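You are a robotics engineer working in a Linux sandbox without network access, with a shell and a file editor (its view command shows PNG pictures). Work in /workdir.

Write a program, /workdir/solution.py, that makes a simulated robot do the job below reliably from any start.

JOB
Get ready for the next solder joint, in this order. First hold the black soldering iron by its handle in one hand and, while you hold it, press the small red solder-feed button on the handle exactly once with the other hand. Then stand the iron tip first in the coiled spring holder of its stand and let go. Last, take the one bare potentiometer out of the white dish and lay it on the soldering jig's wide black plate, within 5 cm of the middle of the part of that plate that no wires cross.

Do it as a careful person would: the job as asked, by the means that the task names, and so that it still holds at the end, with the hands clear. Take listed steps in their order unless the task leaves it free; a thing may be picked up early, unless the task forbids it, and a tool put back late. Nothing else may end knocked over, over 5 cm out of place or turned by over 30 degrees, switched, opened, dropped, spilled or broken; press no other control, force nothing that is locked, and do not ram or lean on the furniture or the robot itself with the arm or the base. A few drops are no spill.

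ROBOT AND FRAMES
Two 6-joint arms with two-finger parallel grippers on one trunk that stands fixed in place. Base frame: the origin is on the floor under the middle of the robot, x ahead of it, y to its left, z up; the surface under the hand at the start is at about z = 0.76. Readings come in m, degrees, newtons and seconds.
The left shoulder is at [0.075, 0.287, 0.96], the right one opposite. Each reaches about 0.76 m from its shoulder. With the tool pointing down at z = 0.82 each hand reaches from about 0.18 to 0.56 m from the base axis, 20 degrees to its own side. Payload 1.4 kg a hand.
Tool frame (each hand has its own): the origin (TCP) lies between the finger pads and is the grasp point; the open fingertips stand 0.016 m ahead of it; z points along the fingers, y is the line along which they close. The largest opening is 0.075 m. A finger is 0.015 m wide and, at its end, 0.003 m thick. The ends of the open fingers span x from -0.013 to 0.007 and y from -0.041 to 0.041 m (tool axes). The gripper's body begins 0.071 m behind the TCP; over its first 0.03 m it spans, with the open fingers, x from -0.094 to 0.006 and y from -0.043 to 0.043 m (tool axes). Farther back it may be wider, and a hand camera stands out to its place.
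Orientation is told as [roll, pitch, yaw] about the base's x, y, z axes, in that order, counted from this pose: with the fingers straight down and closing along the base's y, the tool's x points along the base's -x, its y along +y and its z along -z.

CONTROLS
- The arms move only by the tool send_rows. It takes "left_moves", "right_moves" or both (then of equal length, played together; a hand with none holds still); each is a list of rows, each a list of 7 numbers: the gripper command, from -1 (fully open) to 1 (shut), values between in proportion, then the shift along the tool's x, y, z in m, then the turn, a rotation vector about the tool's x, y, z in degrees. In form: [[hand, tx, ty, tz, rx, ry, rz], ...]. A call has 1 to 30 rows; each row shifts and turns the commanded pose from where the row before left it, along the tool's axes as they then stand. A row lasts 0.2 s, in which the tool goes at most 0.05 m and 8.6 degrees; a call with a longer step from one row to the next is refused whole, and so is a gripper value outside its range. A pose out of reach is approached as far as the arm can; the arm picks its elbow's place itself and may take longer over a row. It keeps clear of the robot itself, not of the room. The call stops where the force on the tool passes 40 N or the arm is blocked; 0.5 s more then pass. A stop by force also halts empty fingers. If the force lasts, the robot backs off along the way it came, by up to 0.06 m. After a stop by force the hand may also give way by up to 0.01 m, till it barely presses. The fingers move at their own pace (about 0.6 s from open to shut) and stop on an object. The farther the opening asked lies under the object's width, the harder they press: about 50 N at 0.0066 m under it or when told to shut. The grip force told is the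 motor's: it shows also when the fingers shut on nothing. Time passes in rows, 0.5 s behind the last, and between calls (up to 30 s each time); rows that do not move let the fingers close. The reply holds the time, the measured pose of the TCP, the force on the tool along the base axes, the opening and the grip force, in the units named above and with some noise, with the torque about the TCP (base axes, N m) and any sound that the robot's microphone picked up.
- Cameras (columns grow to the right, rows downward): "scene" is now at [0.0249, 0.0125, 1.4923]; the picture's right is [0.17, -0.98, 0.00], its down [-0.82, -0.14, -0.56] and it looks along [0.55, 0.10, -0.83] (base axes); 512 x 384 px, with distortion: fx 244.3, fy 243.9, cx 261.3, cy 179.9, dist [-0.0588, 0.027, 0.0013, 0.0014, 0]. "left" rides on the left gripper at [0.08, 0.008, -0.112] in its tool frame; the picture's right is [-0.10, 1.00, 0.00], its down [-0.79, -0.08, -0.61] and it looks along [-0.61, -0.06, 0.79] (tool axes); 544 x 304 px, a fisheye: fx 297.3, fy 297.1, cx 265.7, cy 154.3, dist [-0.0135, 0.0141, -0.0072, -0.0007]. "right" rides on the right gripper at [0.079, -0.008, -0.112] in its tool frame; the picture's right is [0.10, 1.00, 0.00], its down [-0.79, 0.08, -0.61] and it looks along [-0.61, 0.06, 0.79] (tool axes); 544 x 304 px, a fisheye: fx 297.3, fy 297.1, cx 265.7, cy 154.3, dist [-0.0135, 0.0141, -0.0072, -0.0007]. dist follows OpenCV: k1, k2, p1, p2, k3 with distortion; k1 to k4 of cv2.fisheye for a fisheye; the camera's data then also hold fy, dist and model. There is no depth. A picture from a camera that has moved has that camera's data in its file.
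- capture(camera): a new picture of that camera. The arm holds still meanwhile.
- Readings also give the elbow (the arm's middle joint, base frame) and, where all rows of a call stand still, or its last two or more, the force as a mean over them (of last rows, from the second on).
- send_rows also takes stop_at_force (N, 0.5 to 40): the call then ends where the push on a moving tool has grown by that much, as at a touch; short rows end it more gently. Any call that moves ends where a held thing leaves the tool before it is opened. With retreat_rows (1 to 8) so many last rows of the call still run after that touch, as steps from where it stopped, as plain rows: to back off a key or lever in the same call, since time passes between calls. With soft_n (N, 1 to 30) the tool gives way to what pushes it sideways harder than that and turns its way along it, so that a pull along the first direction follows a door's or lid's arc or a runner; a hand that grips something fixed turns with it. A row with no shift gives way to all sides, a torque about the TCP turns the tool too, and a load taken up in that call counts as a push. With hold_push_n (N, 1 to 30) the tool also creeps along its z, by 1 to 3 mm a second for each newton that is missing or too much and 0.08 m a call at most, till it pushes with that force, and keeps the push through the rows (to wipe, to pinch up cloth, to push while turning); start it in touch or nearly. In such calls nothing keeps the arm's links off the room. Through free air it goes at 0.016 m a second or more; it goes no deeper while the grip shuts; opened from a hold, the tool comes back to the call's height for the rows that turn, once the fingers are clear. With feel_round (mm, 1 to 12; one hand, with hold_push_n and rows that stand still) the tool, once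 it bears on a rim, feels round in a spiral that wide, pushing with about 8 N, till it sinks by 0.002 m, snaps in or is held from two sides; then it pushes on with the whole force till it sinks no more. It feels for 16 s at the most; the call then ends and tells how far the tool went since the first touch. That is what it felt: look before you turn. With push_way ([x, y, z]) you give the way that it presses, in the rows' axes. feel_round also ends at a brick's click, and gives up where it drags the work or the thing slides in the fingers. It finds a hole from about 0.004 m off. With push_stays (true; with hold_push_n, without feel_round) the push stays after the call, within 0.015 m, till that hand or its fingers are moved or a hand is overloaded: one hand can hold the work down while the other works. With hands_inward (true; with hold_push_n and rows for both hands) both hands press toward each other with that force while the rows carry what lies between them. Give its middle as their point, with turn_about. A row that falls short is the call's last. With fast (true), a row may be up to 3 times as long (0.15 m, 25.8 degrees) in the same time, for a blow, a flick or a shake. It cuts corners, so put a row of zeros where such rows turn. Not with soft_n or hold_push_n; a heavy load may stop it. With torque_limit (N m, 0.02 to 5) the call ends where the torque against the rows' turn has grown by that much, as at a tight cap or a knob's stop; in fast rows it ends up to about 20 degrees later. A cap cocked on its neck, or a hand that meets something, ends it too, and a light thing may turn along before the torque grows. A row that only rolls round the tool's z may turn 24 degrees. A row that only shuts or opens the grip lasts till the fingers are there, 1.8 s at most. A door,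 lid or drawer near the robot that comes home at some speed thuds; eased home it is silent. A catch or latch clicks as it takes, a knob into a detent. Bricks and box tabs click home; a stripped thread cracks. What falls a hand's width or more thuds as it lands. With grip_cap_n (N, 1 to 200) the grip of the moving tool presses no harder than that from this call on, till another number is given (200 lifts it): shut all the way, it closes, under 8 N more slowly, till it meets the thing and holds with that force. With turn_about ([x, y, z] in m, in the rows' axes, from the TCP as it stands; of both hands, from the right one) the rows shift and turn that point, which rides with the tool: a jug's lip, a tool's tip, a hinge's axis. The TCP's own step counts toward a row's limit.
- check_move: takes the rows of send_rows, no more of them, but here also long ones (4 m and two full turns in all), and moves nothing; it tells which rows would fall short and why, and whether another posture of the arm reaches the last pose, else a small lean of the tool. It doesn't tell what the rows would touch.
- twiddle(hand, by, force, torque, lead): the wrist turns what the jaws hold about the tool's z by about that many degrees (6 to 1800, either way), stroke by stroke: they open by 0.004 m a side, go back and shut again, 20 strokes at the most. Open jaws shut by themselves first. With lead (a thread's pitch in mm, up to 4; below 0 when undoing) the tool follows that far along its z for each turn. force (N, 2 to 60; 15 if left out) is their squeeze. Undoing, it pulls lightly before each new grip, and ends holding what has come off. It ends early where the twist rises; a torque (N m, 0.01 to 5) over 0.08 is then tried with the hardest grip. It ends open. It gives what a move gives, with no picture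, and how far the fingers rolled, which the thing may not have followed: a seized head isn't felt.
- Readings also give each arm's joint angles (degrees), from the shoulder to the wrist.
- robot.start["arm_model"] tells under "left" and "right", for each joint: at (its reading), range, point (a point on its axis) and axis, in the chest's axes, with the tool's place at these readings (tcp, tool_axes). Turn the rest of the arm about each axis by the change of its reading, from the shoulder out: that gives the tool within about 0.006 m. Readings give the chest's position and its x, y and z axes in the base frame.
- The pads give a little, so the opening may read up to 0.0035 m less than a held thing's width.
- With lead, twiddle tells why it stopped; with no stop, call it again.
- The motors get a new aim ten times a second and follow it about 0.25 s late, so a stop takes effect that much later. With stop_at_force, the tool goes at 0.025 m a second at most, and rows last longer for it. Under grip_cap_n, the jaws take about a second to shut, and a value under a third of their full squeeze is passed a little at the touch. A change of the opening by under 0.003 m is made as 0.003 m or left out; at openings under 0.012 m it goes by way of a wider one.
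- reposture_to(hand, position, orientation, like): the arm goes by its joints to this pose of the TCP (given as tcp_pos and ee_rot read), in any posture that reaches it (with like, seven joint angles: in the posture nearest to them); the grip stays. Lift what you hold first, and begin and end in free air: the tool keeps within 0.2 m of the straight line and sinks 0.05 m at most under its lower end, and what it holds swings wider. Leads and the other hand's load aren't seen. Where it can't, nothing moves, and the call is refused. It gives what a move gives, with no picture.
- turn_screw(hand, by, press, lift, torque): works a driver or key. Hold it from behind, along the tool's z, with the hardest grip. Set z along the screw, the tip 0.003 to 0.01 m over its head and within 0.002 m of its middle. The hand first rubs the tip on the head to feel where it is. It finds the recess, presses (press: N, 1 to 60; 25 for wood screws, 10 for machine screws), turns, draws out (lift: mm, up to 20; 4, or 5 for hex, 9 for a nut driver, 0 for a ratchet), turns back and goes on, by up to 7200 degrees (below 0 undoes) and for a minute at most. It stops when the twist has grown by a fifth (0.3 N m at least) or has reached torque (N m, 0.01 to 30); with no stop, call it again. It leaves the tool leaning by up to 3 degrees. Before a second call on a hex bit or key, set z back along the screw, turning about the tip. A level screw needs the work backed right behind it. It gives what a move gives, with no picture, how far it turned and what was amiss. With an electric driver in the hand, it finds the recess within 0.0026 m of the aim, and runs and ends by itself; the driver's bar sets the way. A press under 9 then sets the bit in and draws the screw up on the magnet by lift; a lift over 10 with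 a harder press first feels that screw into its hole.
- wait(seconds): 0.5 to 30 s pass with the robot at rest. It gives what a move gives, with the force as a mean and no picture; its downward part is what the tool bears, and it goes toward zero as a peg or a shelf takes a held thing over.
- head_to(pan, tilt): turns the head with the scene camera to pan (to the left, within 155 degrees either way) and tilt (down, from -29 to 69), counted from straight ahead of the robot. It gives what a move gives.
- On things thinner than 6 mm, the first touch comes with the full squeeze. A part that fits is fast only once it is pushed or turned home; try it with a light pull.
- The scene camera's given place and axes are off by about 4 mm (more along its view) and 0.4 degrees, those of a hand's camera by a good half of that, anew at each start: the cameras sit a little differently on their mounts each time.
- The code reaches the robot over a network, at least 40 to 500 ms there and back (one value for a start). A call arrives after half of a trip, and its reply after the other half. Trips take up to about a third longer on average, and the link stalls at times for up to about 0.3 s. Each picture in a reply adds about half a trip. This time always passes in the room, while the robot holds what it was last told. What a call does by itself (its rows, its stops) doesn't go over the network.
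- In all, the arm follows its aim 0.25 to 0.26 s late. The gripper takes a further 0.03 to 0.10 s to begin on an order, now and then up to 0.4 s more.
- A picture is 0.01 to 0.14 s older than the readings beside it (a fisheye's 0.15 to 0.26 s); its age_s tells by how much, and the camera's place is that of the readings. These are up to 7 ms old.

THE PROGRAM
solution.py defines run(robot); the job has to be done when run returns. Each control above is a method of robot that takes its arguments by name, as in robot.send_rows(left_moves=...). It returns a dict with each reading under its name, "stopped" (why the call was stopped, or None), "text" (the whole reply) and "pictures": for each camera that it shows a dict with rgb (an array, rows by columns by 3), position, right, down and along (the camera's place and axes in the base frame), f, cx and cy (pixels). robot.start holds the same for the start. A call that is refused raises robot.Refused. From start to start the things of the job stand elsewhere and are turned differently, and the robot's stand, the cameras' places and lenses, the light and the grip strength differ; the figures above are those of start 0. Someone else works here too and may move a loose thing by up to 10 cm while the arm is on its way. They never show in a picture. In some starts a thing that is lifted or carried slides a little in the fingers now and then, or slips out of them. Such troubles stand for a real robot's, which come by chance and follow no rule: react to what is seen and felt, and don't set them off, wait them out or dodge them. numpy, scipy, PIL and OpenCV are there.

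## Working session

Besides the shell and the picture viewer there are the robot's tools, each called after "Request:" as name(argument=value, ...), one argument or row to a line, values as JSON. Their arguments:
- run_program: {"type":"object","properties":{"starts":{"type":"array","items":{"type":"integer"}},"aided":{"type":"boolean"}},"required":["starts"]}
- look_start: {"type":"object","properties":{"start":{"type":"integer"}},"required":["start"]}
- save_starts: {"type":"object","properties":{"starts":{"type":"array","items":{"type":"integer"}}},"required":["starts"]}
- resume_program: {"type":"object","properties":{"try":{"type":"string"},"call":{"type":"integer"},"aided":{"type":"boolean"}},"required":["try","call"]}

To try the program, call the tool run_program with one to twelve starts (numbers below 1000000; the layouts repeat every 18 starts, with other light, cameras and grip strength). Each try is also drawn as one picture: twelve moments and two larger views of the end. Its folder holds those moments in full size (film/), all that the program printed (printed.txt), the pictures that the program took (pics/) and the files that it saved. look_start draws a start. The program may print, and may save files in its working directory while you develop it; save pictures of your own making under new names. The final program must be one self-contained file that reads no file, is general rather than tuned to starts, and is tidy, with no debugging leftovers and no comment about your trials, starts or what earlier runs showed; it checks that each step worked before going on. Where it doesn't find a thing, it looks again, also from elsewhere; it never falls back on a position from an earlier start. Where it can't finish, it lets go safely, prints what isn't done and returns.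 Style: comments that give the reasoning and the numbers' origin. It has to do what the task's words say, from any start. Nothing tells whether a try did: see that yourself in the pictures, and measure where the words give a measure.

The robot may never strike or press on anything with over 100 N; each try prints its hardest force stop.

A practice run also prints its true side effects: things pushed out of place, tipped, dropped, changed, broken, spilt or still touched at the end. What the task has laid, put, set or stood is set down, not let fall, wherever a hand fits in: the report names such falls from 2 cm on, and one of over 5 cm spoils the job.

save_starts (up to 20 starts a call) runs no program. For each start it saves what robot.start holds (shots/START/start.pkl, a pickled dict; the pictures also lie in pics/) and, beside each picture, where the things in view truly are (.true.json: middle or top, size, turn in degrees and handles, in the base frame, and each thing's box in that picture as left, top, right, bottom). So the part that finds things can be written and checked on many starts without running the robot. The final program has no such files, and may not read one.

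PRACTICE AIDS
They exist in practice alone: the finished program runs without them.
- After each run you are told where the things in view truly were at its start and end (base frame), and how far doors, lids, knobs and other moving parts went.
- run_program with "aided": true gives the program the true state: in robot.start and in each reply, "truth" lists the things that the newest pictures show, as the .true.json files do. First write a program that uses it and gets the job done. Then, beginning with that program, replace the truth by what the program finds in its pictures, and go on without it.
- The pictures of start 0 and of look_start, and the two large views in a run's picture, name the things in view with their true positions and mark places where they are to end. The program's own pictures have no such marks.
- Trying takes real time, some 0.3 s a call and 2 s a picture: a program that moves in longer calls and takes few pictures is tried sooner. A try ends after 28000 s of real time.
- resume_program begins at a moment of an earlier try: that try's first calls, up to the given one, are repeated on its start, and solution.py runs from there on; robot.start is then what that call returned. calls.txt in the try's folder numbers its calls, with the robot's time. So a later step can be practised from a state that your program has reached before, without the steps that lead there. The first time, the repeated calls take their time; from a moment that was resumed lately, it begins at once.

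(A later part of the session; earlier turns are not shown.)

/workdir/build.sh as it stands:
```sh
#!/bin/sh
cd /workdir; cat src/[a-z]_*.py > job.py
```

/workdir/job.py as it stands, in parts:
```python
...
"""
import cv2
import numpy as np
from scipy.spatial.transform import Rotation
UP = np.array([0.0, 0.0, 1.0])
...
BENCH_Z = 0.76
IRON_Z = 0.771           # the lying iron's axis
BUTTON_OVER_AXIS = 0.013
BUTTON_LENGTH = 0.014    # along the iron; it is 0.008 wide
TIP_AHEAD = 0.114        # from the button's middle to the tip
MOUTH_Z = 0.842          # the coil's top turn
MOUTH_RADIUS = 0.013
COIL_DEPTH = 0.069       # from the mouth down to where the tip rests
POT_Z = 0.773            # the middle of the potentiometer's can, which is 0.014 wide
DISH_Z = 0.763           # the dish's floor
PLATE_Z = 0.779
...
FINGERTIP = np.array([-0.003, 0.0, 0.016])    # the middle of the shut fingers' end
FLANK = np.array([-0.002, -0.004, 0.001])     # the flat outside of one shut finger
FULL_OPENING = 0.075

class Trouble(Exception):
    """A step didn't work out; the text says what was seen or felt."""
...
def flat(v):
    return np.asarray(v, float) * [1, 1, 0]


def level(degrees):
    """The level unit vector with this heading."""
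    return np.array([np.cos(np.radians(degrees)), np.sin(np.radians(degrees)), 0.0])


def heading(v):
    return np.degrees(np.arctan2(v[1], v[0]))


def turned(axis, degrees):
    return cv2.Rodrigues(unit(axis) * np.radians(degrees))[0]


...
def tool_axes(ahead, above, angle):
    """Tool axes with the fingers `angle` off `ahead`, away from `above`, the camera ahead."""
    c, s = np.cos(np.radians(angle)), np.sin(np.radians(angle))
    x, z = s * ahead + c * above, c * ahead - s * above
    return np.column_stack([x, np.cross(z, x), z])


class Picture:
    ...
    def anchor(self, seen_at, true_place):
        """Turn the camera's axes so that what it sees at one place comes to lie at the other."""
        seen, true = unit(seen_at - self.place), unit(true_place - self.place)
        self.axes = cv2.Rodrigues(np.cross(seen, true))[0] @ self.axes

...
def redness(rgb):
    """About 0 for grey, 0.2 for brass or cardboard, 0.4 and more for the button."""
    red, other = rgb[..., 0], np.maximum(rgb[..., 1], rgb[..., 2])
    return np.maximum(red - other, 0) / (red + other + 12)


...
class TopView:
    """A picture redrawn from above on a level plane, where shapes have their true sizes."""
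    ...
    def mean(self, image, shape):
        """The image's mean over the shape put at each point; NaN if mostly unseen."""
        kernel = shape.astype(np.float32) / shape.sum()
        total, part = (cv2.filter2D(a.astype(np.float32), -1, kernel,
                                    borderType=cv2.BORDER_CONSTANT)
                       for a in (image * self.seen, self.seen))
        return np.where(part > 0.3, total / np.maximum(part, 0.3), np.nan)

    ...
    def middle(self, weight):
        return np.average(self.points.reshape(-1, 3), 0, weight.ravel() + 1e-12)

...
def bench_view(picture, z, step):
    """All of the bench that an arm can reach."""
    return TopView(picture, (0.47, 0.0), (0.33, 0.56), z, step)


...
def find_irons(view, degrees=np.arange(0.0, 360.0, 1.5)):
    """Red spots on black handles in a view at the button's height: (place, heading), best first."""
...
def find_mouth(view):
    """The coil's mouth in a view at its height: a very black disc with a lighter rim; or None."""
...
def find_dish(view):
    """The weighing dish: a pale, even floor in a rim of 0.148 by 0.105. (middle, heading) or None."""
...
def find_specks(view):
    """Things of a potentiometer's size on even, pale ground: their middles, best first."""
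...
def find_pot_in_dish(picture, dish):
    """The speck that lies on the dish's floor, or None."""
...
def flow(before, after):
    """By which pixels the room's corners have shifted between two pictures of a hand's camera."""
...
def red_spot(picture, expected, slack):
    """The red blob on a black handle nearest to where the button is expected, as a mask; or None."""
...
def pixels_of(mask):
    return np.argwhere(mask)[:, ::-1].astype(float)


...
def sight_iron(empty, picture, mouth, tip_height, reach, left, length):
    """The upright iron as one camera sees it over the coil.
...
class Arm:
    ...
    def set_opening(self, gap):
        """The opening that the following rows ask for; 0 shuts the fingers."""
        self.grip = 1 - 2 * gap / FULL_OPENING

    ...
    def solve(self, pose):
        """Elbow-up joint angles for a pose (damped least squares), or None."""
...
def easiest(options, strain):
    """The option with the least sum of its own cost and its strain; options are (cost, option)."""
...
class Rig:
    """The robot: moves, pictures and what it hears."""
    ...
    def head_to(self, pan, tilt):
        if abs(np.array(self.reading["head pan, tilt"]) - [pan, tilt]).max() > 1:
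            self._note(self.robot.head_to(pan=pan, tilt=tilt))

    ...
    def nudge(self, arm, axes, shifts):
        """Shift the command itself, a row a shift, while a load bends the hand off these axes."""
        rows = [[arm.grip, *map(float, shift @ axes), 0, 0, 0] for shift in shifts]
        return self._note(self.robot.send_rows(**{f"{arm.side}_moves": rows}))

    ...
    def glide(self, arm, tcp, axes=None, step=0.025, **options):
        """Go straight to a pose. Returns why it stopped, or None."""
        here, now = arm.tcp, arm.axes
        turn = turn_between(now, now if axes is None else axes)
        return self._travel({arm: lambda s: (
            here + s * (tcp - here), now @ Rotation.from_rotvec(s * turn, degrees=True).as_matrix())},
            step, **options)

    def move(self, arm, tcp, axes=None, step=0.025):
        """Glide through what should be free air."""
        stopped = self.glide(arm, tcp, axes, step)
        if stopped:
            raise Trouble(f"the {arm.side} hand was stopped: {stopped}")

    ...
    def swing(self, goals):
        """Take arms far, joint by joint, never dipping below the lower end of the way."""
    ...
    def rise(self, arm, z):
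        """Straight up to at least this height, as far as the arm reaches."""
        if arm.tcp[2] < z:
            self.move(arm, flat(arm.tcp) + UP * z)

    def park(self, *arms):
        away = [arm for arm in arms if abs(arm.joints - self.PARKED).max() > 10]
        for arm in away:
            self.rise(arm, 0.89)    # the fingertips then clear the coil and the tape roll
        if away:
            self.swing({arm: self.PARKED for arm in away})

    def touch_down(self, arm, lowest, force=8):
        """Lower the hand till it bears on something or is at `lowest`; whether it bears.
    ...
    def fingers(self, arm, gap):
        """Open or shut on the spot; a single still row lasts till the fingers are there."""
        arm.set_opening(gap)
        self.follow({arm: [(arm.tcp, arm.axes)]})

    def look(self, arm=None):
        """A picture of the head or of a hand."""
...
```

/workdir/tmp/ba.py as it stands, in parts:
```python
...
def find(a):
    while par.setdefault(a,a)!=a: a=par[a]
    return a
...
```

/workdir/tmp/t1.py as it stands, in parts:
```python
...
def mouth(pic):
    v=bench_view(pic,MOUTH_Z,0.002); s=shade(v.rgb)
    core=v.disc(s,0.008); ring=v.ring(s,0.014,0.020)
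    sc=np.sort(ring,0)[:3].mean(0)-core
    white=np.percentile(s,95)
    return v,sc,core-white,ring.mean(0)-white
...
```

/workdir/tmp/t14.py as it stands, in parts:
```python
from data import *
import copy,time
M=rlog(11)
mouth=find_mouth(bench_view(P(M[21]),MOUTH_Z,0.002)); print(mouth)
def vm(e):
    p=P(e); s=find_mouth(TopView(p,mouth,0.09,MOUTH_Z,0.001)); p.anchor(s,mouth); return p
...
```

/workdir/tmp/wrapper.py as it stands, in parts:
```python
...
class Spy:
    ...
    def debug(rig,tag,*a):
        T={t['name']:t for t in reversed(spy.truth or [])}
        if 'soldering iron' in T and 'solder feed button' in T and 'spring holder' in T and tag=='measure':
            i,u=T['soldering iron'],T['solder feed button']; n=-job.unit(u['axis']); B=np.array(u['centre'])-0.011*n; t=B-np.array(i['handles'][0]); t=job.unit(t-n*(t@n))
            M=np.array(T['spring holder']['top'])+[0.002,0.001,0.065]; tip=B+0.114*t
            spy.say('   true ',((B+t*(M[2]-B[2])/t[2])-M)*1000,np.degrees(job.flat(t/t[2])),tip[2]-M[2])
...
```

```bash
cd /workdir; cat > src/d_job.py <<'E'


# --------------------------------------------------------------------------------- job

def survey(rig, find, what):
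    """Find something in the head's picture, from other angles too."""
    for pan, tilt in ((0, 55), (-20, 60), (20, 60), (0, 45)):
        rig.head_to(pan, tilt)
        found = find(rig.look())
        if found is not None:
            return found
    raise Trouble(f"the head doesn't see {what}")


def iron_on_bench(picture):
    for button, degrees in find_irons(bench_view(picture, IRON_Z + BUTTON_OVER_AXIS, 0.002)):
        if button[1] < 0.2:    # within the right arm's reach
            return button, degrees
    return None


def mouth_on_bench(picture):
    return find_mouth(bench_view(picture, MOUTH_Z, 0.002))


class CoilWatch:
    """The head's and the left hand's camera, both at rest, watch the iron come into the coil."""

    def __init__(self, rig):
        self.rig, self.mouth = rig, survey(rig, mouth_on_bench, "the coil")

        def post(degrees, distance):
            """The camera looks down at the mouth by 28 degrees. With the fingers 41 degrees off
            upright, 0.15 above the mouth show between them."""
            axes = tool_axes(-level(degrees), UP, 90 + 41)
            sight = level(degrees) * np.cos(np.radians(28)) - UP * np.sin(np.radians(28))
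            return self.mouth - distance * sight - axes @ HAND_CAMERA, axes

        # The wider the angle between the two lines of sight, the better they fix a place.
        pose = easiest([((70 - angle) / 15 + (distance - 0.25) * 15,
                         post(heading(self.mouth) - angle, distance))
                        for angle in (40, 50, 60, 70) for distance in (0.25, 0.3, 0.35, 0.4)],
                       rig.left.strain)
        log("post", pose[0], rig.left.solve(pose))
        rig.left.set_opening(FULL_OPENING)
        rig.swing({rig.left: pose})
        self.empty = [rig.look(rig.left), rig.look()]
        for picture, slack in zip(self.empty, (0.06, 0.012)):
            # Both cameras see the mouth: that takes out the error of each one's direction.
            picture.anchor(self._mouth_in(picture, slack), self.mouth)

    def _mouth_in(self, picture, slack):
        seen = find_mouth(TopView(picture, self.mouth, slack + 0.03, MOUTH_Z, 0.001))
        if seen is None or np.linalg.norm(seen - self.mouth) > slack:
            raise Trouble("the coil is no longer where it was")
        return seen

    def _again(self, empty):
        """A new picture from the same place, with the corrected axes of the empty one."""
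        new, picture = self.rig.look(self.rig.left if empty.fisheye else None), copy.copy(empty)
        picture.rgb = new.rgb
        if empty.fisheye:
            picture.centre = empty.centre + np.median(flow(empty, new), 0)
        return picture

    def held_iron(self, height, left):
        """Where the iron's axis passes the mouth, its lean, and its tip's height over the mouth."""
        sights = []
        for empty, reach in zip(self.empty, (0.04, 0.03)):
            picture = self._again(empty)
            if empty.fisheye and height > 0:
                self._mouth_in(picture, 0.01)
            sights.append(sight_iron(empty, picture, self.mouth, height, reach, left, 0.13))
            height = sights[0][3]
        across, offsets, leans, heights, matches = (np.array(v) for v in zip(*sights))
        offset, lean = (np.r_[np.linalg.solve(across[:, :2], v), 0] for v in (offsets, leans))
        # An iron beyond the mouth looks higher than it is; its middle is what was matched.
        sight = self.mouth - self.empty[0].place
        beyond = (offset + lean * (height + 0.06)) @ flat(sight) / (flat(sight) @ flat(sight))
        height += beyond * sight[2]
        log("measure", (offset * 1000).round(1), np.degrees(lean).round(1), height, "match", matches.round(2), heights)
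        self.rig.debug("measure")
        # An iron matches by 0.7 and more, stray changes by under 0.4.
        if matches.min() < 0.5:
            raise Trouble("the iron isn't seen over the coil")
        return offset, lean, height

    def iron_stands(self, left):
        """Whether the handle rises from the coil, with no hand near it."""
        empty = self.empty[0]
        _, offset, lean, height, match = sight_iron(empty, self._again(empty), self.mouth,
                                                 -COIL_DEPTH, 0.035, left, 0.19)
        log("stands", offset, np.degrees(lean), height, match)
        return match > 0.5 and abs(offset) < 0.03 and height < -0.04


class IronJob:
    """Pick the iron up, press its button and stand it in the coil."""

    # The iron is held behind its button, so that the other hand gets at that. The fingers lean
    # 67 degrees off the tip, the camera on the tip's side: only so can the wrist stand it up.
    BEHIND, ANGLE = 0.035, 67
    AHEAD, ABOVE = tool_axes(level(0), UP, ANGLE)[[0, 2]]    # the iron's directions in tool axes

    def __init__(self, rig):
        self.rig, self.hand = rig, rig.right
        self.lay = None    # the hand's pose where it took the iron
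        self.presses = 0
        self.done = False

    def axes(self, degrees):
        """The hand's axes for a level iron with this heading."""
        return tool_axes(level(degrees), UP, self.ANGLE)

    def holding(self):
        return self.hand.grip > 0.9 and 0.015 < self.hand.gap < 0.032    # handle and hose: 0.025

    def check_hold(self):
        if not self.holding():
            raise Trouble("the iron is not in the hand")

    def attempt(self):
        if not self.holding():
            self.pick()
        if not self.presses:
            self.press()
        self.stand()

    def _seen_below(self, button, degrees, slack):
        """Find the iron again with the hand's camera, near where it should be."""
        view = TopView(self.rig.look(self.hand), button, slack + 0.03, IRON_Z + BUTTON_OVER_AXIS,
                       0.001)
        for place, found in find_irons(view, degrees + np.arange(-60.0, 60.0, 1.0)):
            if np.linalg.norm(place - button) < slack:
                return place, found
        raise Trouble("the iron is no longer where it was")

    def _button_in_hand(self):
        """The button as the hand's camera sees it: its pixels, and its place in tool axes."""
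        hand = self.hand
        picture, above = self.rig.look(hand), hand.axes @ self.ABOVE
        # With the fingertips on the bench the button's top lies 0.006 over the TCP.
        expected = hand.tcp + hand.axes @ (self.BEHIND * self.AHEAD + 0.006 * self.ABOVE)
        mask = red_spot(picture, expected, 90)
        if mask is None:
            raise Trouble("the right hand doesn't see the button")
        ray = picture.ray(pixels_of(mask).mean(0))
        button = picture.place + ray * ((expected - picture.place) @ above) / (ray @ above)
        return mask, (button - hand.tcp) @ hand.axes

    def pick(self):
        rig, hand = self.rig, self.hand
        rig.park(rig.left, hand)
        button, degrees = survey(rig, iron_on_bench, "the iron")
        log("head iron", button, degrees)

        def over(height, ahead=0.0):
            """The pose over the grasp; the jaws turn the iron a little if the wrist can't."""
            # Handle and feed hose together have their middle 0.003 left of the button.
            tcp = (flat(button) + (ahead - self.BEHIND) * level(degrees)
                   + 0.003 * level(degrees + 90) + UP * (BENCH_Z + 0.018 + height))
            return easiest([(abs(turn) / 2, (tcp, self.axes(degrees + turn)))
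                            for turn in range(-20, 21, 4)], hand.strain)

        hand.set_opening(0.055)
        rig.swing({hand: over(0.11, 0.05)})
        button, degrees = self._seen_below(button, degrees, 0.13)
        log("look iron", button, degrees)
        for _ in range(4):
            aim = button
            rig.move(hand, *over(0.045))
            button, degrees = self._seen_below(button, degrees, 0.06)
            log("hover iron", button, degrees)
            if np.linalg.norm(button - aim) < 0.015:
                break
        rig.place(hand, *over(0.035))
        # The hand's true height is up to 0.01 off its reading, so the fingertips feel for the bench.
        rig.touch_down(hand, BENCH_Z - 0.005)
        log("touch", hand.tcp)
        if hand.tcp[2] > BENCH_Z + 0.032:
            raise Trouble("the fingers met something above the bench")
        _, button = self._button_in_hand()
        log("before grip", button @ self.AHEAD, button[1])
        if abs(button @ self.AHEAD - self.BEHIND) > 0.012 or abs(button[1] - 0.003) > 0.013:
            raise Trouble("the handle is not between the fingers")
        rig.fingers(hand, 0.0)
        log("gap", hand.gap)
        self.check_hold()
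        self.lay = hand.tcp, hand.axes
        rig.rise(hand, 0.86)
        self.check_hold()

    def press(self):
        rig, holder, presser = self.rig, self.hand, self.rig.left

        def presser_side(degrees):
            """From the iron's left, 68 degrees off its tip, which is easy for both wrists."""
            return level(degrees + 68)

        def presser_axes(degrees):
            """Shut fingers across the iron, one flank down, the camera toward the tip.

            A fingertip's edge would dig into the button and catch on it; the flat flank doesn't.
            It slopes by 11 degrees, so it is nearly level when the fingers dip by 17.
            """
            side = presser_side(degrees)
            return tool_axes(-side * np.cos(np.radians(17)) - UP * np.sin(np.radians(17)),
                             np.cross(side, UP), 0)

        def strain(option):
            tcp, degrees = option
            return (holder.strain((tcp, self.axes(degrees)))
                    + presser.strain((tcp + self.BEHIND * level(degrees), presser_axes(degrees))))

        # The iron stays low and near the clear place where it lay, in case it slips, but far
        # enough out for the left wrist to pass the trunk.
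        near = np.array([max(self.lay[0][0], 0.35), self.lay[0][1], 0.88])
        tcp, degrees = easiest([(15 * np.hypot(x, y) + abs(degrees - 80) / 30,
                                 (near + [x, y, 0], degrees))
                                for x in (0.0, 0.03) for y in (0.0, 0.04, 0.08, 0.12)
                                for degrees in (70, 80, 90)], strain)
        log("press at", tcp, degrees, strain((tcp, degrees)))
        rig.move(holder, tcp, self.axes(degrees))
        self.check_hold()

        whole, in_hand = self._button_in_hand()
        button = holder.tcp + holder.axes @ in_hand
        side, axes = presser_side(degrees), presser_axes(degrees)
        log("in hand", in_hand, "button", button)

        def aim_again():
            """The left camera gives the line to the button; how far along it is kept as it was."""
            picture = rig.look(presser)
            mask = red_spot(picture, button, 70)
            if mask is None:
                raise Trouble("the left hand doesn't see the button")
            ray = picture.ray(pixels_of(mask).mean(0))
            return picture.place + ray * (ray @ (button - picture.place)), ray

        presser.set_opening(0.0)
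        rig.swing({presser: (button + 0.08 * side + 0.10 * UP - axes @ FINGERTIP, axes)})
        rig.move(presser, button + 0.045 * side + 0.05 * UP - axes @ FINGERTIP, axes)
        button, ray = aim_again()
        log("left sees", button, ray)
        # The right camera looks squarely at the button. The fingertip creeps along the left
        # camera's line till it hides part of the button from there: that gives the missing depth.
        button = button - 0.012 * ray
        for _ in range(10):
            rig.place(presser, button + 0.028 * UP - axes @ FINGERTIP, axes)
            self.check_hold()
            button, ray = aim_again()
            red = redness(cv2.GaussianBlur(rig.look(holder).rgb, (0, 0), 0.8)) > 0.2
            hidden = 1 - red[whole].mean()
            tip = presser.tcp + presser.axes @ FINGERTIP
            log("hover", (tip - button) * 1000, "share", hidden)
            if hidden < 0.12:
                button = button + 0.01 * ray
                continue
            short = BUTTON_LENGTH * (0.5 - hidden)
            button = button + ray * ((tip - button) @ side - short) / (ray @ side)
            if hidden < 0.88:
                break
        else:
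            raise Trouble("the fingertip didn't come over the button")

        # Coming from above takes up the wrist's play, which is 0.017 at the fingers.
        heard = rig.clicks
        rig.move(presser, button + 0.045 * UP - axes @ FLANK, axes, 0.012)
        rig.place(presser, button + 0.024 * UP - axes @ FLANK, axes)
        self.check_hold()
        # The flank touches 0.005 over the button as seen. The wrist gives 5 mm for each newton,
        # so 0.03 more press with 6 N, where 3 N reach the button's stop. It is a single stroke,
        # and slow, since a bounce would be a second press.
        clear = (presser.tcp + presser.axes @ FLANK - button)[2] - 0.005
        stroke = (clear + 0.03) * (0.15 * side - UP)
        log("stroke", button, clear)
        if rig.clicks == heard:
            rig.nudge(presser, axes, [stroke / 17] * 17 + [0 * UP] + [-stroke / 4] * 4
                      + [0.015 * UP] * 2 + [0.02 * (side + 0.5 * UP)] * 3)
        self.presses = rig.clicks - heard
        log("clicks", self.presses)
        if not self.presses:
            raise Trouble("the button didn't click")
        self._withdraw_left()

    def _withdraw_left(self):
        left = self.rig.left
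        if abs(left.joints - self.rig.PARKED).max() > 10:
            self.rig.move(left, left.tcp - 0.04 * left.axes[:, 2] + 0.04 * UP)
            self.rig.park(left)

    def _wait_aside(self):
        """Hold the iron level over the place where it lay, out of the cameras' way to the coil."""
        rig, hand = self.rig, self.hand
        aside = flat(self.lay[0]) + UP * 0.87, self.lay[1]
        if (hand.axes @ self.AHEAD)[2] < -0.5:
            rig.rise(hand, MOUTH_Z + 0.2)    # the tip, 0.15 under the TCP, then clears the coil
            rig.swing({hand: (aside[0] + UP * 0.06, aside[1])})
        rig.move(hand, *aside)

    def stand(self):
        rig, hand = self.rig, self.hand
        self._wait_aside()
        self.check_hold()
        watch = CoilWatch(rig)
        tip = self._button_in_hand()[1] - BUTTON_OVER_AXIS * self.ABOVE + TIP_AHEAD * self.AHEAD

        def tip_over(height, axes):
            return watch.mouth + UP * height - axes @ tip, axes

        # Fingers that point about 45 degrees to the left leave the head a view of the iron.
        axes = easiest([(abs(degrees - 45) / 20, tool_axes(-UP, -level(degrees), self.ANGLE))
                        for degrees in range(15, 80, 10)],
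                       lambda axes: hand.strain(tip_over(-COIL_DEPTH, axes), tip_over(0.04, axes)))
        log("upright", hand.solve(tip_over(0.04, axes)), hand.solve(tip_over(-COIL_DEPTH, axes)))
        # Turn it upright on the way, high enough for the tip to pass over everything.
        goal = tip_over(0.06, axes)[0]
        rig.rise(hand, 0.93)
        rig.swing({hand: (flat(hand.tcp + goal) / 2 + UP * goal[2], axes)})
        self.check_hold()
        rig.move(hand, goal, axes)
        height = 0.04
        rig.move(hand, *tip_over(height, axes), 0.008)

        def left():
            return -hand.axes[:, 1]

        def astray(offset):
            """The feed tube stands out to the left, so the barrel belongs 0.003 off the middle."""
            return offset + 0.003 * flat(left())

        for _ in range(6):
            self.check_hold()
            offset, lean, height = watch.held_iron(height, left())
            if np.linalg.norm(astray(offset)) < 0.004 and np.linalg.norm(lean) < 0.1:
                break
            # Right the iron about its tip, and bring that over the mouth.
            goal = hand.tcp + hand.axes @ tip - astray(offset) - lean * height + UP * (0.025 - height)
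            axes = cv2.Rodrigues(np.cross(lean, UP) * 0.7)[0] @ hand.axes
            rig.place(hand, goal - axes @ tip, axes)
            height = 0.025
        else:
            raise Trouble("the iron's tip didn't come over the coil's mouth")

        # In along the iron's own axis, in two stages. The wrist is too soft for the floor to be
        # felt without levering at the stand, so the cameras tell the depth.
        for depth in (0.03, COIL_DEPTH, COIL_DEPTH, COIL_DEPTH, COIL_DEPTH):
            before = hand.tcp[2]
            rig.glide(hand, hand.tcp - astray(offset) - (UP + lean) * (height + depth), step=0.004,
                      stop_at_force=15)
            self.check_hold()
            offset, lean, height = watch.held_iron(height + hand.tcp[2] - before, left())
            if np.linalg.norm(offset) > MOUTH_RADIUS + 0.006:
                raise Trouble("the iron's tip went beside the coil")
            if height < 0.008 - COIL_DEPTH:
                break
        if height > 0.019 - COIL_DEPTH:
            raise Trouble("the iron doesn't go down in the coil")
        side = left()
        rig.fingers(hand, FULL_OPENING)
        rig.move(hand, hand.tcp - 0.08 * hand.axes[:, 2], step=0.012)
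        rig.park(hand)
        if not watch.iron_stands(side):
            raise Trouble("the iron isn't seen standing in the coil")
        self.done = True

    def back_off(self):
        """After trouble: both hands clear, ready for another attempt."""
        self._withdraw_left()
        if not self.holding():
            self.rig.fingers(self.hand, 0.055)
            self.rig.park(self.hand)

    def give_up(self):
        """Lay the iron back where it lay."""
        if self.holding():
            self._wait_aside()
            self.rig.touch_down(self.hand, self.lay[0][2] - 0.003)
            self.rig.fingers(self.hand, 0.055)
        self.rig.park(self.hand)


class PotJob:
    """Take the potentiometer out of the dish and lay it on the plate."""

    def __init__(self, rig):
        self.rig, self.hand = rig, rig.left
        self.done = False

    def axes(self, place, heights):
        """Fingers down and across the shaft, leaning away from the shoulder as far as need be."""
        def leaning(degrees):
            return (turned(np.cross(place - [0.06, 0.3, 0], UP), degrees)
                    @ tool_axes(level(90), UP, 90))
        return easiest([(degrees / 8, leaning(degrees)) for degrees in range(0, 41, 5)],
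                       lambda axes: self.hand.strain(*[(place + UP * h, axes) for h in heights]))

    def holding(self):
        return self.hand.grip > 0.9 and 0.004 < self.hand.gap < 0.028

    def attempt(self):
        rig, hand = self.rig, self.hand

        def dish_and_pot(picture):
            dish = find_dish(bench_view(picture, DISH_Z + 0.008, 0.003))
            pot = dish and find_pot_in_dish(picture, dish)
            return None if pot is None else (dish, pot)

        rig.park(hand, rig.right)
        dish, pot = survey(rig, dish_and_pot, "the potentiometer in its dish")
        goal = survey(rig, find_plate, "the jig's plate")
        log("head", dish, pot, goal)

        axes = self.axes(pot, (0.0, 0.09))
        hand.set_opening(0.06)
        rig.swing({hand: (pot + UP * 0.09 + 0.015 * level(90), axes)})
        picture = rig.look(hand)
        dish = find_dish(TopView(picture, dish[0], 0.2, DISH_Z + 0.008, 0.003))
        pot = dish and find_pot_in_dish(picture, dish)
        log("look", dish, pot)
        if pot is None:
            raise Trouble("the left hand doesn't see the potentiometer in its dish")
        axes = self.axes(pot, (0.0, 0.04))
        hand.set_opening(0.045)
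        rig.move(hand, pot + UP * 0.035, axes)
        near = [p for p, _ in find_specks(TopView(rig.look(hand), pot, 0.05, POT_Z, 0.001)) if np.linalg.norm(p - pot) < 0.025]
        log("hover", near)
        if not near:
            raise Trouble("the potentiometer is no longer where it was")
        pot = near[0]
        hand.set_opening(0.036)
        rig.place(hand, pot + UP * 0.03, axes)
        rig.touch_down(hand, DISH_Z - 0.003)
        log("touch", hand.tcp)
        rig.look(hand)
        log("touched")
        rig.fingers(hand, 0.0)
        log("gap", hand.gap)
        if not self.holding():
            raise Trouble("the fingers missed the potentiometer")
        rig.rise(hand, hand.tcp[2] + 0.045)
        rig.look(hand)
        log("lifted", hand.gap)
        rig.move(hand, flat(goal) + UP * hand.tcp[2], self.axes(goal, (0.015, 0.05)))
        rig.look(hand)
        log("over plate", hand.tcp, hand.gap)
        if not self.holding():
            raise Trouble("the potentiometer is no longer in the hand")
        rig.touch_down(hand, PLATE_Z - 0.003)
        log("plate touch", hand.tcp, hand.gap)
        rig.fingers(hand, 0.035)
        rig.rise(hand, hand.tcp[2] + 0.05)
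        rig.look(hand)
        log("released")
        rig.park(hand)
        rig.look()
        log("end")
        self.done = True

    def back_off(self):
        if not self.holding():
            self.rig.fingers(self.hand, 0.036)
            self.rig.park(self.hand)

    def give_up(self):
        self.back_off()


def run(robot):
    rig = Rig(robot)
    for job in (IronJob(rig), PotJob(rig)):
        for _ in range(4):
            try:
                job.attempt()
                break
            except Trouble as trouble:
                print("TROUBLE", trouble)
                job.back_off()
        else:
            job.give_up()
            print("GAVE UP")
E
python3 - <<'E'
s=open('/workdir/src/a_geom.py').read()
s=s.replace("import cv2\n","import copy\n\nimport cv2\n").replace("FULL_OPENING =","HAND_CAMERA = np.array([0.08, 0.008, -0.112])\nFULL_OPENING =").replace("[-0.002, -0.004, 0.001]","[-0.002, -0.004, -0.001]")
open('/workdir/src/a_geom.py','w').write(s)
E
./build.sh; python3 -c "
import job; print(job.IronJob.AHEAD, job.IronJob.ABOVE)"
```

```text
[0.92050485 0.         0.39073113] [ 0.39073113  0.         -0.92050485]
```

Request:
run_program(
  starts=[0,2,5],
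  aided=true,
)

```text
start 0: the program ran to its end; ended at 222 s after 128 calls; force stops 0; side effects: none; picture: runs/016_start0/film.png
truly, at the start (base frame, m): soldering iron middle [0.353, -0.209, 0.771], turned 106.0 degrees; solder feed button middle [0.356, -0.208, 0.782], slid to -0.0 (shut 0.0, open 0.002); spring holder top [0.564, -0.116, 0.777], turned -90.0 degrees; jig-held potentiometer middle [0.52, 0.286, 0.773], turned -90.0 degrees; black jig plate top [0.38, 0.095, 0.779], turned -95.0 degrees; short paper sheet middle [0.387, -0.158, 0.76], its own corners [[0.311, -0.076, 0.76], [0.297, -0.216, 0.761], [0.461, -0.234, 0.76], [0.479, -0.106, 0.76]], 100% lying open; pen cap middle [0.457, -0.152, 0.763], turned 94.0 degrees; lower paper sheet middle [0.428, -0.045, 0.76], its own corners [[0.326, 0.062, 0.76], [0.305, -0.128, 0.761], [0.53, -0.154, 0.76], [0.55, 0.039, 0.76]], 100% lying open; potentiometer shaft middle [0.344, 0.036, 0.77], turned to 150.0 degrees (shut 0.0, open 300.0); jig-held potentiometer middle [0.345, 0.048, 0.772], turned -95.0 degrees; potentiometer shaft middle [0.36, 0.034, 0.77], turned to 150.0 degrees (shut 0.0, open 300.0); potentiometer shaft middle [0.375, 0.033, 0.77], turned to 150.0 degrees (shut 0.0, open 300.0); packing tape roll middle [0.513, -0.224, 0.797], turned -90.0 degrees; jig-held potentiometer middle [0.361, 0.046, 0.772], turned -95.0 degrees; potentiometer shaft middle [0.391, 0.031, 0.77], turned to 150.0 degrees (shut 0.0, open 300.0); jig-held potentiometer middle [0.376, 0.045, 0.772], turned -95.0 degrees
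truly, at the end (base frame, m): soldering iron middle [0.577, -0.111, 0.887], turned -167.0 degrees; solder feed button middle [0.565, -0.113, 0.889], slid to -0.0 (shut 0.0, open 0.002); spring holder top [0.564, -0.116, 0.777], turned -90.0 degrees; jig-held potentiometer middle [0.52, 0.286, 0.773], turned -90.0 degrees; black jig plate top [0.38, 0.095, 0.779], turned -95.0 degrees; lead plug middle [0.398, 0.377, 0.763], turned to 0.0 degrees (shut 0.0, open 100.0); lead plug middle [0.403, 0.359, 0.765], turned to -0.0 degrees (shut 0.0, open 100.0); lead plug middle [0.412, 0.364, 0.763], turned to 0.0 degrees (shut 0.0, open 100.0); lead wire middle [0.409, 0.353, 0.762], turned to 0.0 degrees (shut 0.0, open 100.0); lead wire middle [0.414, 0.34, 0.765], turned to 0.0 degrees (shut 0.0, open 100.0); lead wire middle [0.421, 0.342, 0.762], turned to 0.0 degrees (shut 0.0, open 100.0); lead wire middle [0.418, 0.333, 0.762], turned to 0.0 degrees (shut 0.0, open 100.0); lead dish middle [0.405, 0.64, 0.773], turned -90.0 degrees; lead wire middle [0.42, 0.324, 0.765], turned to 0.0 degrees (shut 0.0, open 100.0); lead wire middle [0.427, 0.323, 0.762], turned to -0.0 degrees (shut 0.0, open 100.0); cream card sheet middle [0.454, 0.362, 0.76], its own corners [[0.314, 0.552, 0.76], [0.31, 0.182, 0.76], [0.593, 0.172, 0.761], [0.597, 0.542, 0.76]], 100% lying open
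truly, parts that move: solder feed button slides from 0 (shut) to 2 (open) mm: -0 at the start, -0 to -0 on the way, -0 at the end; potentiometer shaft turns from 0 (shut) to 300 (open) degrees: 150 at the start, 150 to 150 on the way, 150 at the end; potentiometer shaft turns from 0 (shut) to 300 (open) degrees: 150 at the start, 150 to 150 on the way, 150 at the end; potentiometer shaft turns from 0 (shut) to 300 (open) degrees: 150 at the start, 150 to 150 on the way, 150 at the end; potentiometer shaft turns from 0 (shut) to 300 (open) degrees: 150 at the start, 150 to 150 on the way, 150 at the end; lead plug turns from 0 (shut) to 100 (open) degrees: -0 at the start, -0 to -0 on the way, -0 at the end; lead plug turns from 0 (shut) to 100 (open) degrees: 0 at the start, 0 to 0 on the way, 0 at the end; lead plug turns from 0 (shut) to 100 (open) degrees: -0 at the start, -0 to -0 on the way, -0 at the end

start 2: the program ran to its end; ended at 185 s after 137 calls; force stops 0; side effects: none; picture: runs/016_start2/film.png
truly, at the start (base frame, m): soldering iron middle [0.312, -0.301, 0.771], turned 66.0 degrees; solder feed button middle [0.316, -0.302, 0.782], slid to -0.0 (shut 0.0, open 0.002); spring holder top [0.514, -0.216, 0.777], turned -90.0 degrees; jig-held potentiometer middle [0.47, 0.186, 0.773], turned -90.0 degrees; black jig plate top [0.33, -0.005, 0.779], turned -95.0 degrees; jig-held potentiometer middle [0.295, -0.052, 0.772], turned -95.0 degrees; jig-held potentiometer middle [0.311, -0.054, 0.772], turned -95.0 degrees; lead plug middle [0.327, 0.056, 0.763], turned to -0.1 degrees (shut 0.0, open 100.0); potentiometer shaft middle [0.294, -0.064, 0.77], turned to 150.0 degrees (shut 0.0, open 300.0); jig-held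 potentiometer middle [0.326, -0.055, 0.772], turned -95.0 degrees; potentiometer shaft middle [0.31, -0.066, 0.77], turned to 150.0 degrees (shut 0.0, open 300.0); jig-held potentiometer middle [0.342, -0.056, 0.772], turned -95.0 degrees; potentiometer shaft middle [0.325, -0.067, 0.77], turned to 150.0 degrees (shut 0.0, open 300.0); lead wire middle [0.322, 0.1, 0.762], turned to -0.2 degrees (shut 0.0, open 100.0); soldering jig middle [0.369, -0.054, 0.77], turned -95.0 degrees; lead wire middle [0.402, 0.029, 0.78], turned to -0.0 degrees (shut 0.0, open 100.0)
truly, at the end (base frame, m): soldering iron middle [0.514, -0.22, 0.887], turned 51.0 degrees; solder feed button middle [0.504, -0.226, 0.884], slid to -0.0 (shut 0.0, open 0.002); spring holder top [0.525, -0.21, 0.777], turned -97.0 degrees; jig-held potentiometer middle [0.47, 0.186, 0.773], turned -90.0 degrees; black jig plate top [0.331, -0.005, 0.779], turned -95.0 degrees; lead dish middle [0.355, 0.54, 0.773], turned -90.0 degrees; iron cable middle [0.446, -0.415, 0.838]; kitchen scale tare button middle [0.299, 0.67, 0.779], slid to -0.0 (shut 0.0, open 0.002); solder feed tube middle [0.476, -0.439, 0.812]; lead plug middle [0.348, 0.277, 0.763], turned to 0.0 degrees (shut 0.0, open 100.0); short paper sheet middle [0.337, -0.258, 0.76], its own corners [[0.261, -0.176, 0.76], [0.247, -0.316, 0.76], [0.411, -0.334, 0.76], [0.429, -0.206, 0.76]], 100% lying open; packing tape roll middle [0.463, -0.323, 0.797], turned -90.0 degrees; lead plug middle [0.353, 0.259, 0.765], turned to -0.0 degrees (shut 0.0, open 100.0); lead plug middle [0.362, 0.264, 0.763], turned to -0.0 degrees (shut 0.0, open 100.0); lead wire middle [0.359, 0.253, 0.762], turned to 0.0 degrees (shut 0.0, open 100.0);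 lead wire middle [0.364, 0.24, 0.765], turned to 0.0 degrees (shut 0.0, open 100.0)
truly, parts that move: solder feed button slides from 0 (shut) to 2 (open) mm: -0 at the start, -0 to -0 on the way, -0 at the end; lead plug turns from 0 (shut) to 100 (open) degrees: -0.1 at the start, -0.1 to -0.1 on the way, -0.1 at the end; potentiometer shaft turns from 0 (shut) to 300 (open) degrees: 150 at the start, 150 to 150 on the way, 150 at the end; potentiometer shaft turns from 0 (shut) to 300 (open) degrees: 150 at the start, 150 to 150 on the way, 150 at the end; potentiometer shaft turns from 0 (shut) to 300 (open) degrees: 150 at the start, 150 to 150 on the way, 150 at the end; lead wire turns from 0 (shut) to 100 (open) degrees: -0.2 at the start, -0.2 to -0.2 on the way, -0.2 at the end; lead wire turns from 0 (shut) to 100 (open) degrees: -0 at the start, -0 to -0 on the way, -0 at the end; lead plug turns from 0 (shut) to 100 (open) degrees: -0 at the start, -0 to -0 on the way, -0 at the end

start 5: the program ran to its end; ended at 231 s after 183 calls; force stops 0; side effects: none; picture: runs/016_start5/film.png
truly, at the start (base frame, m): soldering iron middle [0.443, -0.255, 0.771], turned 105.0 degrees; solder feed button middle [0.447, -0.254, 0.782], slid to -0.0 (shut 0.0, open 0.002); spring holder top [0.664, -0.166, 0.777], turned -90.0 degrees; jig-held potentiometer middle [0.62, 0.236, 0.773], turned -90.0 degrees; black jig plate top [0.48, 0.045, 0.779], turned -95.0 degrees; jig-held potentiometer middle [0.445, -0.002, 0.772], turned -95.0 degrees; short paper sheet middle [0.487, -0.208, 0.76], its own corners [[0.411, -0.126, 0.76], [0.397, -0.266, 0.761], [0.561, -0.284, 0.76], [0.579, -0.156, 0.76]], 100% lying open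; lead plug middle [0.477, 0.106, 0.763], turned to -0.2 degrees (shut 0.0, open 100.0); jig-held potentiometer middle [0.461, -0.004, 0.772], turned -95.0 degrees; jig-held potentiometer middle [0.476, -0.005, 0.772], turned -95.0 degrees; jig-held potentiometer middle [0.492, -0.006, 0.772], turned -95.0 degrees; jig-held potentiometer middle [0.508, -0.008, 0.772], turned -95.0 degrees; soldering jig middle [0.519, -0.004, 0.77], turned -95.0 degrees; lower paper sheet middle [0.528, -0.095, 0.76], its own corners [[0.426, 0.012, 0.76], [0.405, -0.178, 0.761], [0.63, -0.204, 0.76], [0.65, -0.011, 0.76]], 100% lying open; pen cap middle [0.557, -0.202, 0.763], turned 95.0 degrees; jig-held potentiometer middle [0.523, -0.009, 0.772], turned -95.0 degrees
truly, at the end (base frame, m): soldering iron middle [0.668, -0.162, 0.89], turned -37.0 degrees; solder feed button middle [0.656, -0.163, 0.889], slid to -0.0 (shut 0.0, open 0.002); spring holder top [0.664, -0.166, 0.776], turned -90.0 degrees; jig-held potentiometer middle [0.62, 0.236, 0.773], turned -90.0 degrees; black jig plate top [0.481, 0.045, 0.779], turned -95.0 degrees; lead dish middle [0.505, 0.59, 0.773], turned -90.0 degrees; lead plug middle [0.498, 0.327, 0.763], turned to 0.0 degrees (shut 0.0, open 100.0); lead plug middle [0.503, 0.309, 0.765], turned to -0.0 degrees (shut 0.0, open 100.0); lead plug middle [0.512, 0.314, 0.763], turned to 0.0 degrees (shut 0.0, open 100.0); lead wire middle [0.509, 0.303, 0.762], turned to 0.0 degrees (shut 0.0, open 100.0); lead wire middle [0.514, 0.29, 0.765], turned to 0.0 degrees (shut 0.0, open 100.0); lead wire middle [0.521, 0.292, 0.762], turned to 0.0 degrees (shut 0.0, open 100.0); lead wire middle [0.518, 0.283, 0.762], turned to 0.0 degrees (shut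 0.0, open 100.0); lead wire middle [0.52, 0.274, 0.765], turned to 0.0 degrees (shut 0.0, open 100.0); red wire end middle [0.464, 0.21, 0.762], turned to -0.0 degrees (shut 0.0, open 40.0); yellow wire end middle [0.467, 0.21, 0.761], turned to 0.0 degrees (shut 0.0, open 40.0)
truly, parts that move: solder feed button slides from 0 (shut) to 2 (open) mm: -0 at the start, -0 to -0 on the way, -0 at the end; lead plug turns from 0 (shut) to 100 (open) degrees: -0.2 at the start, -0.2 to -0.2 on the way, -0.2 at the end; lead plug turns from 0 (shut) to 100 (open) degrees: -0 at the start, -0 to -0 on the way, -0 at the end; lead plug turns from 0 (shut) to 100 (open) degrees: -0 at the start, -0 to -0 on the way, -0 at the end; lead plug turns from 0 (shut) to 100 (open) degrees: -0 at the start, -0 to -0 on the way, -0 at the end; lead wire turns from 0 (shut) to 100 (open) degrees: 0 at the start, 0 to 0 on the way, 0 at the end; lead plug turns from 0 (shut) to 100 (open) degrees: -0 at the start, -0 to -0 on the way, -0 at the end; lead wire turns from 0 (shut) to 100 (open) degrees: -0 at the start, -0 to -0 on the way, -0 at the end
```

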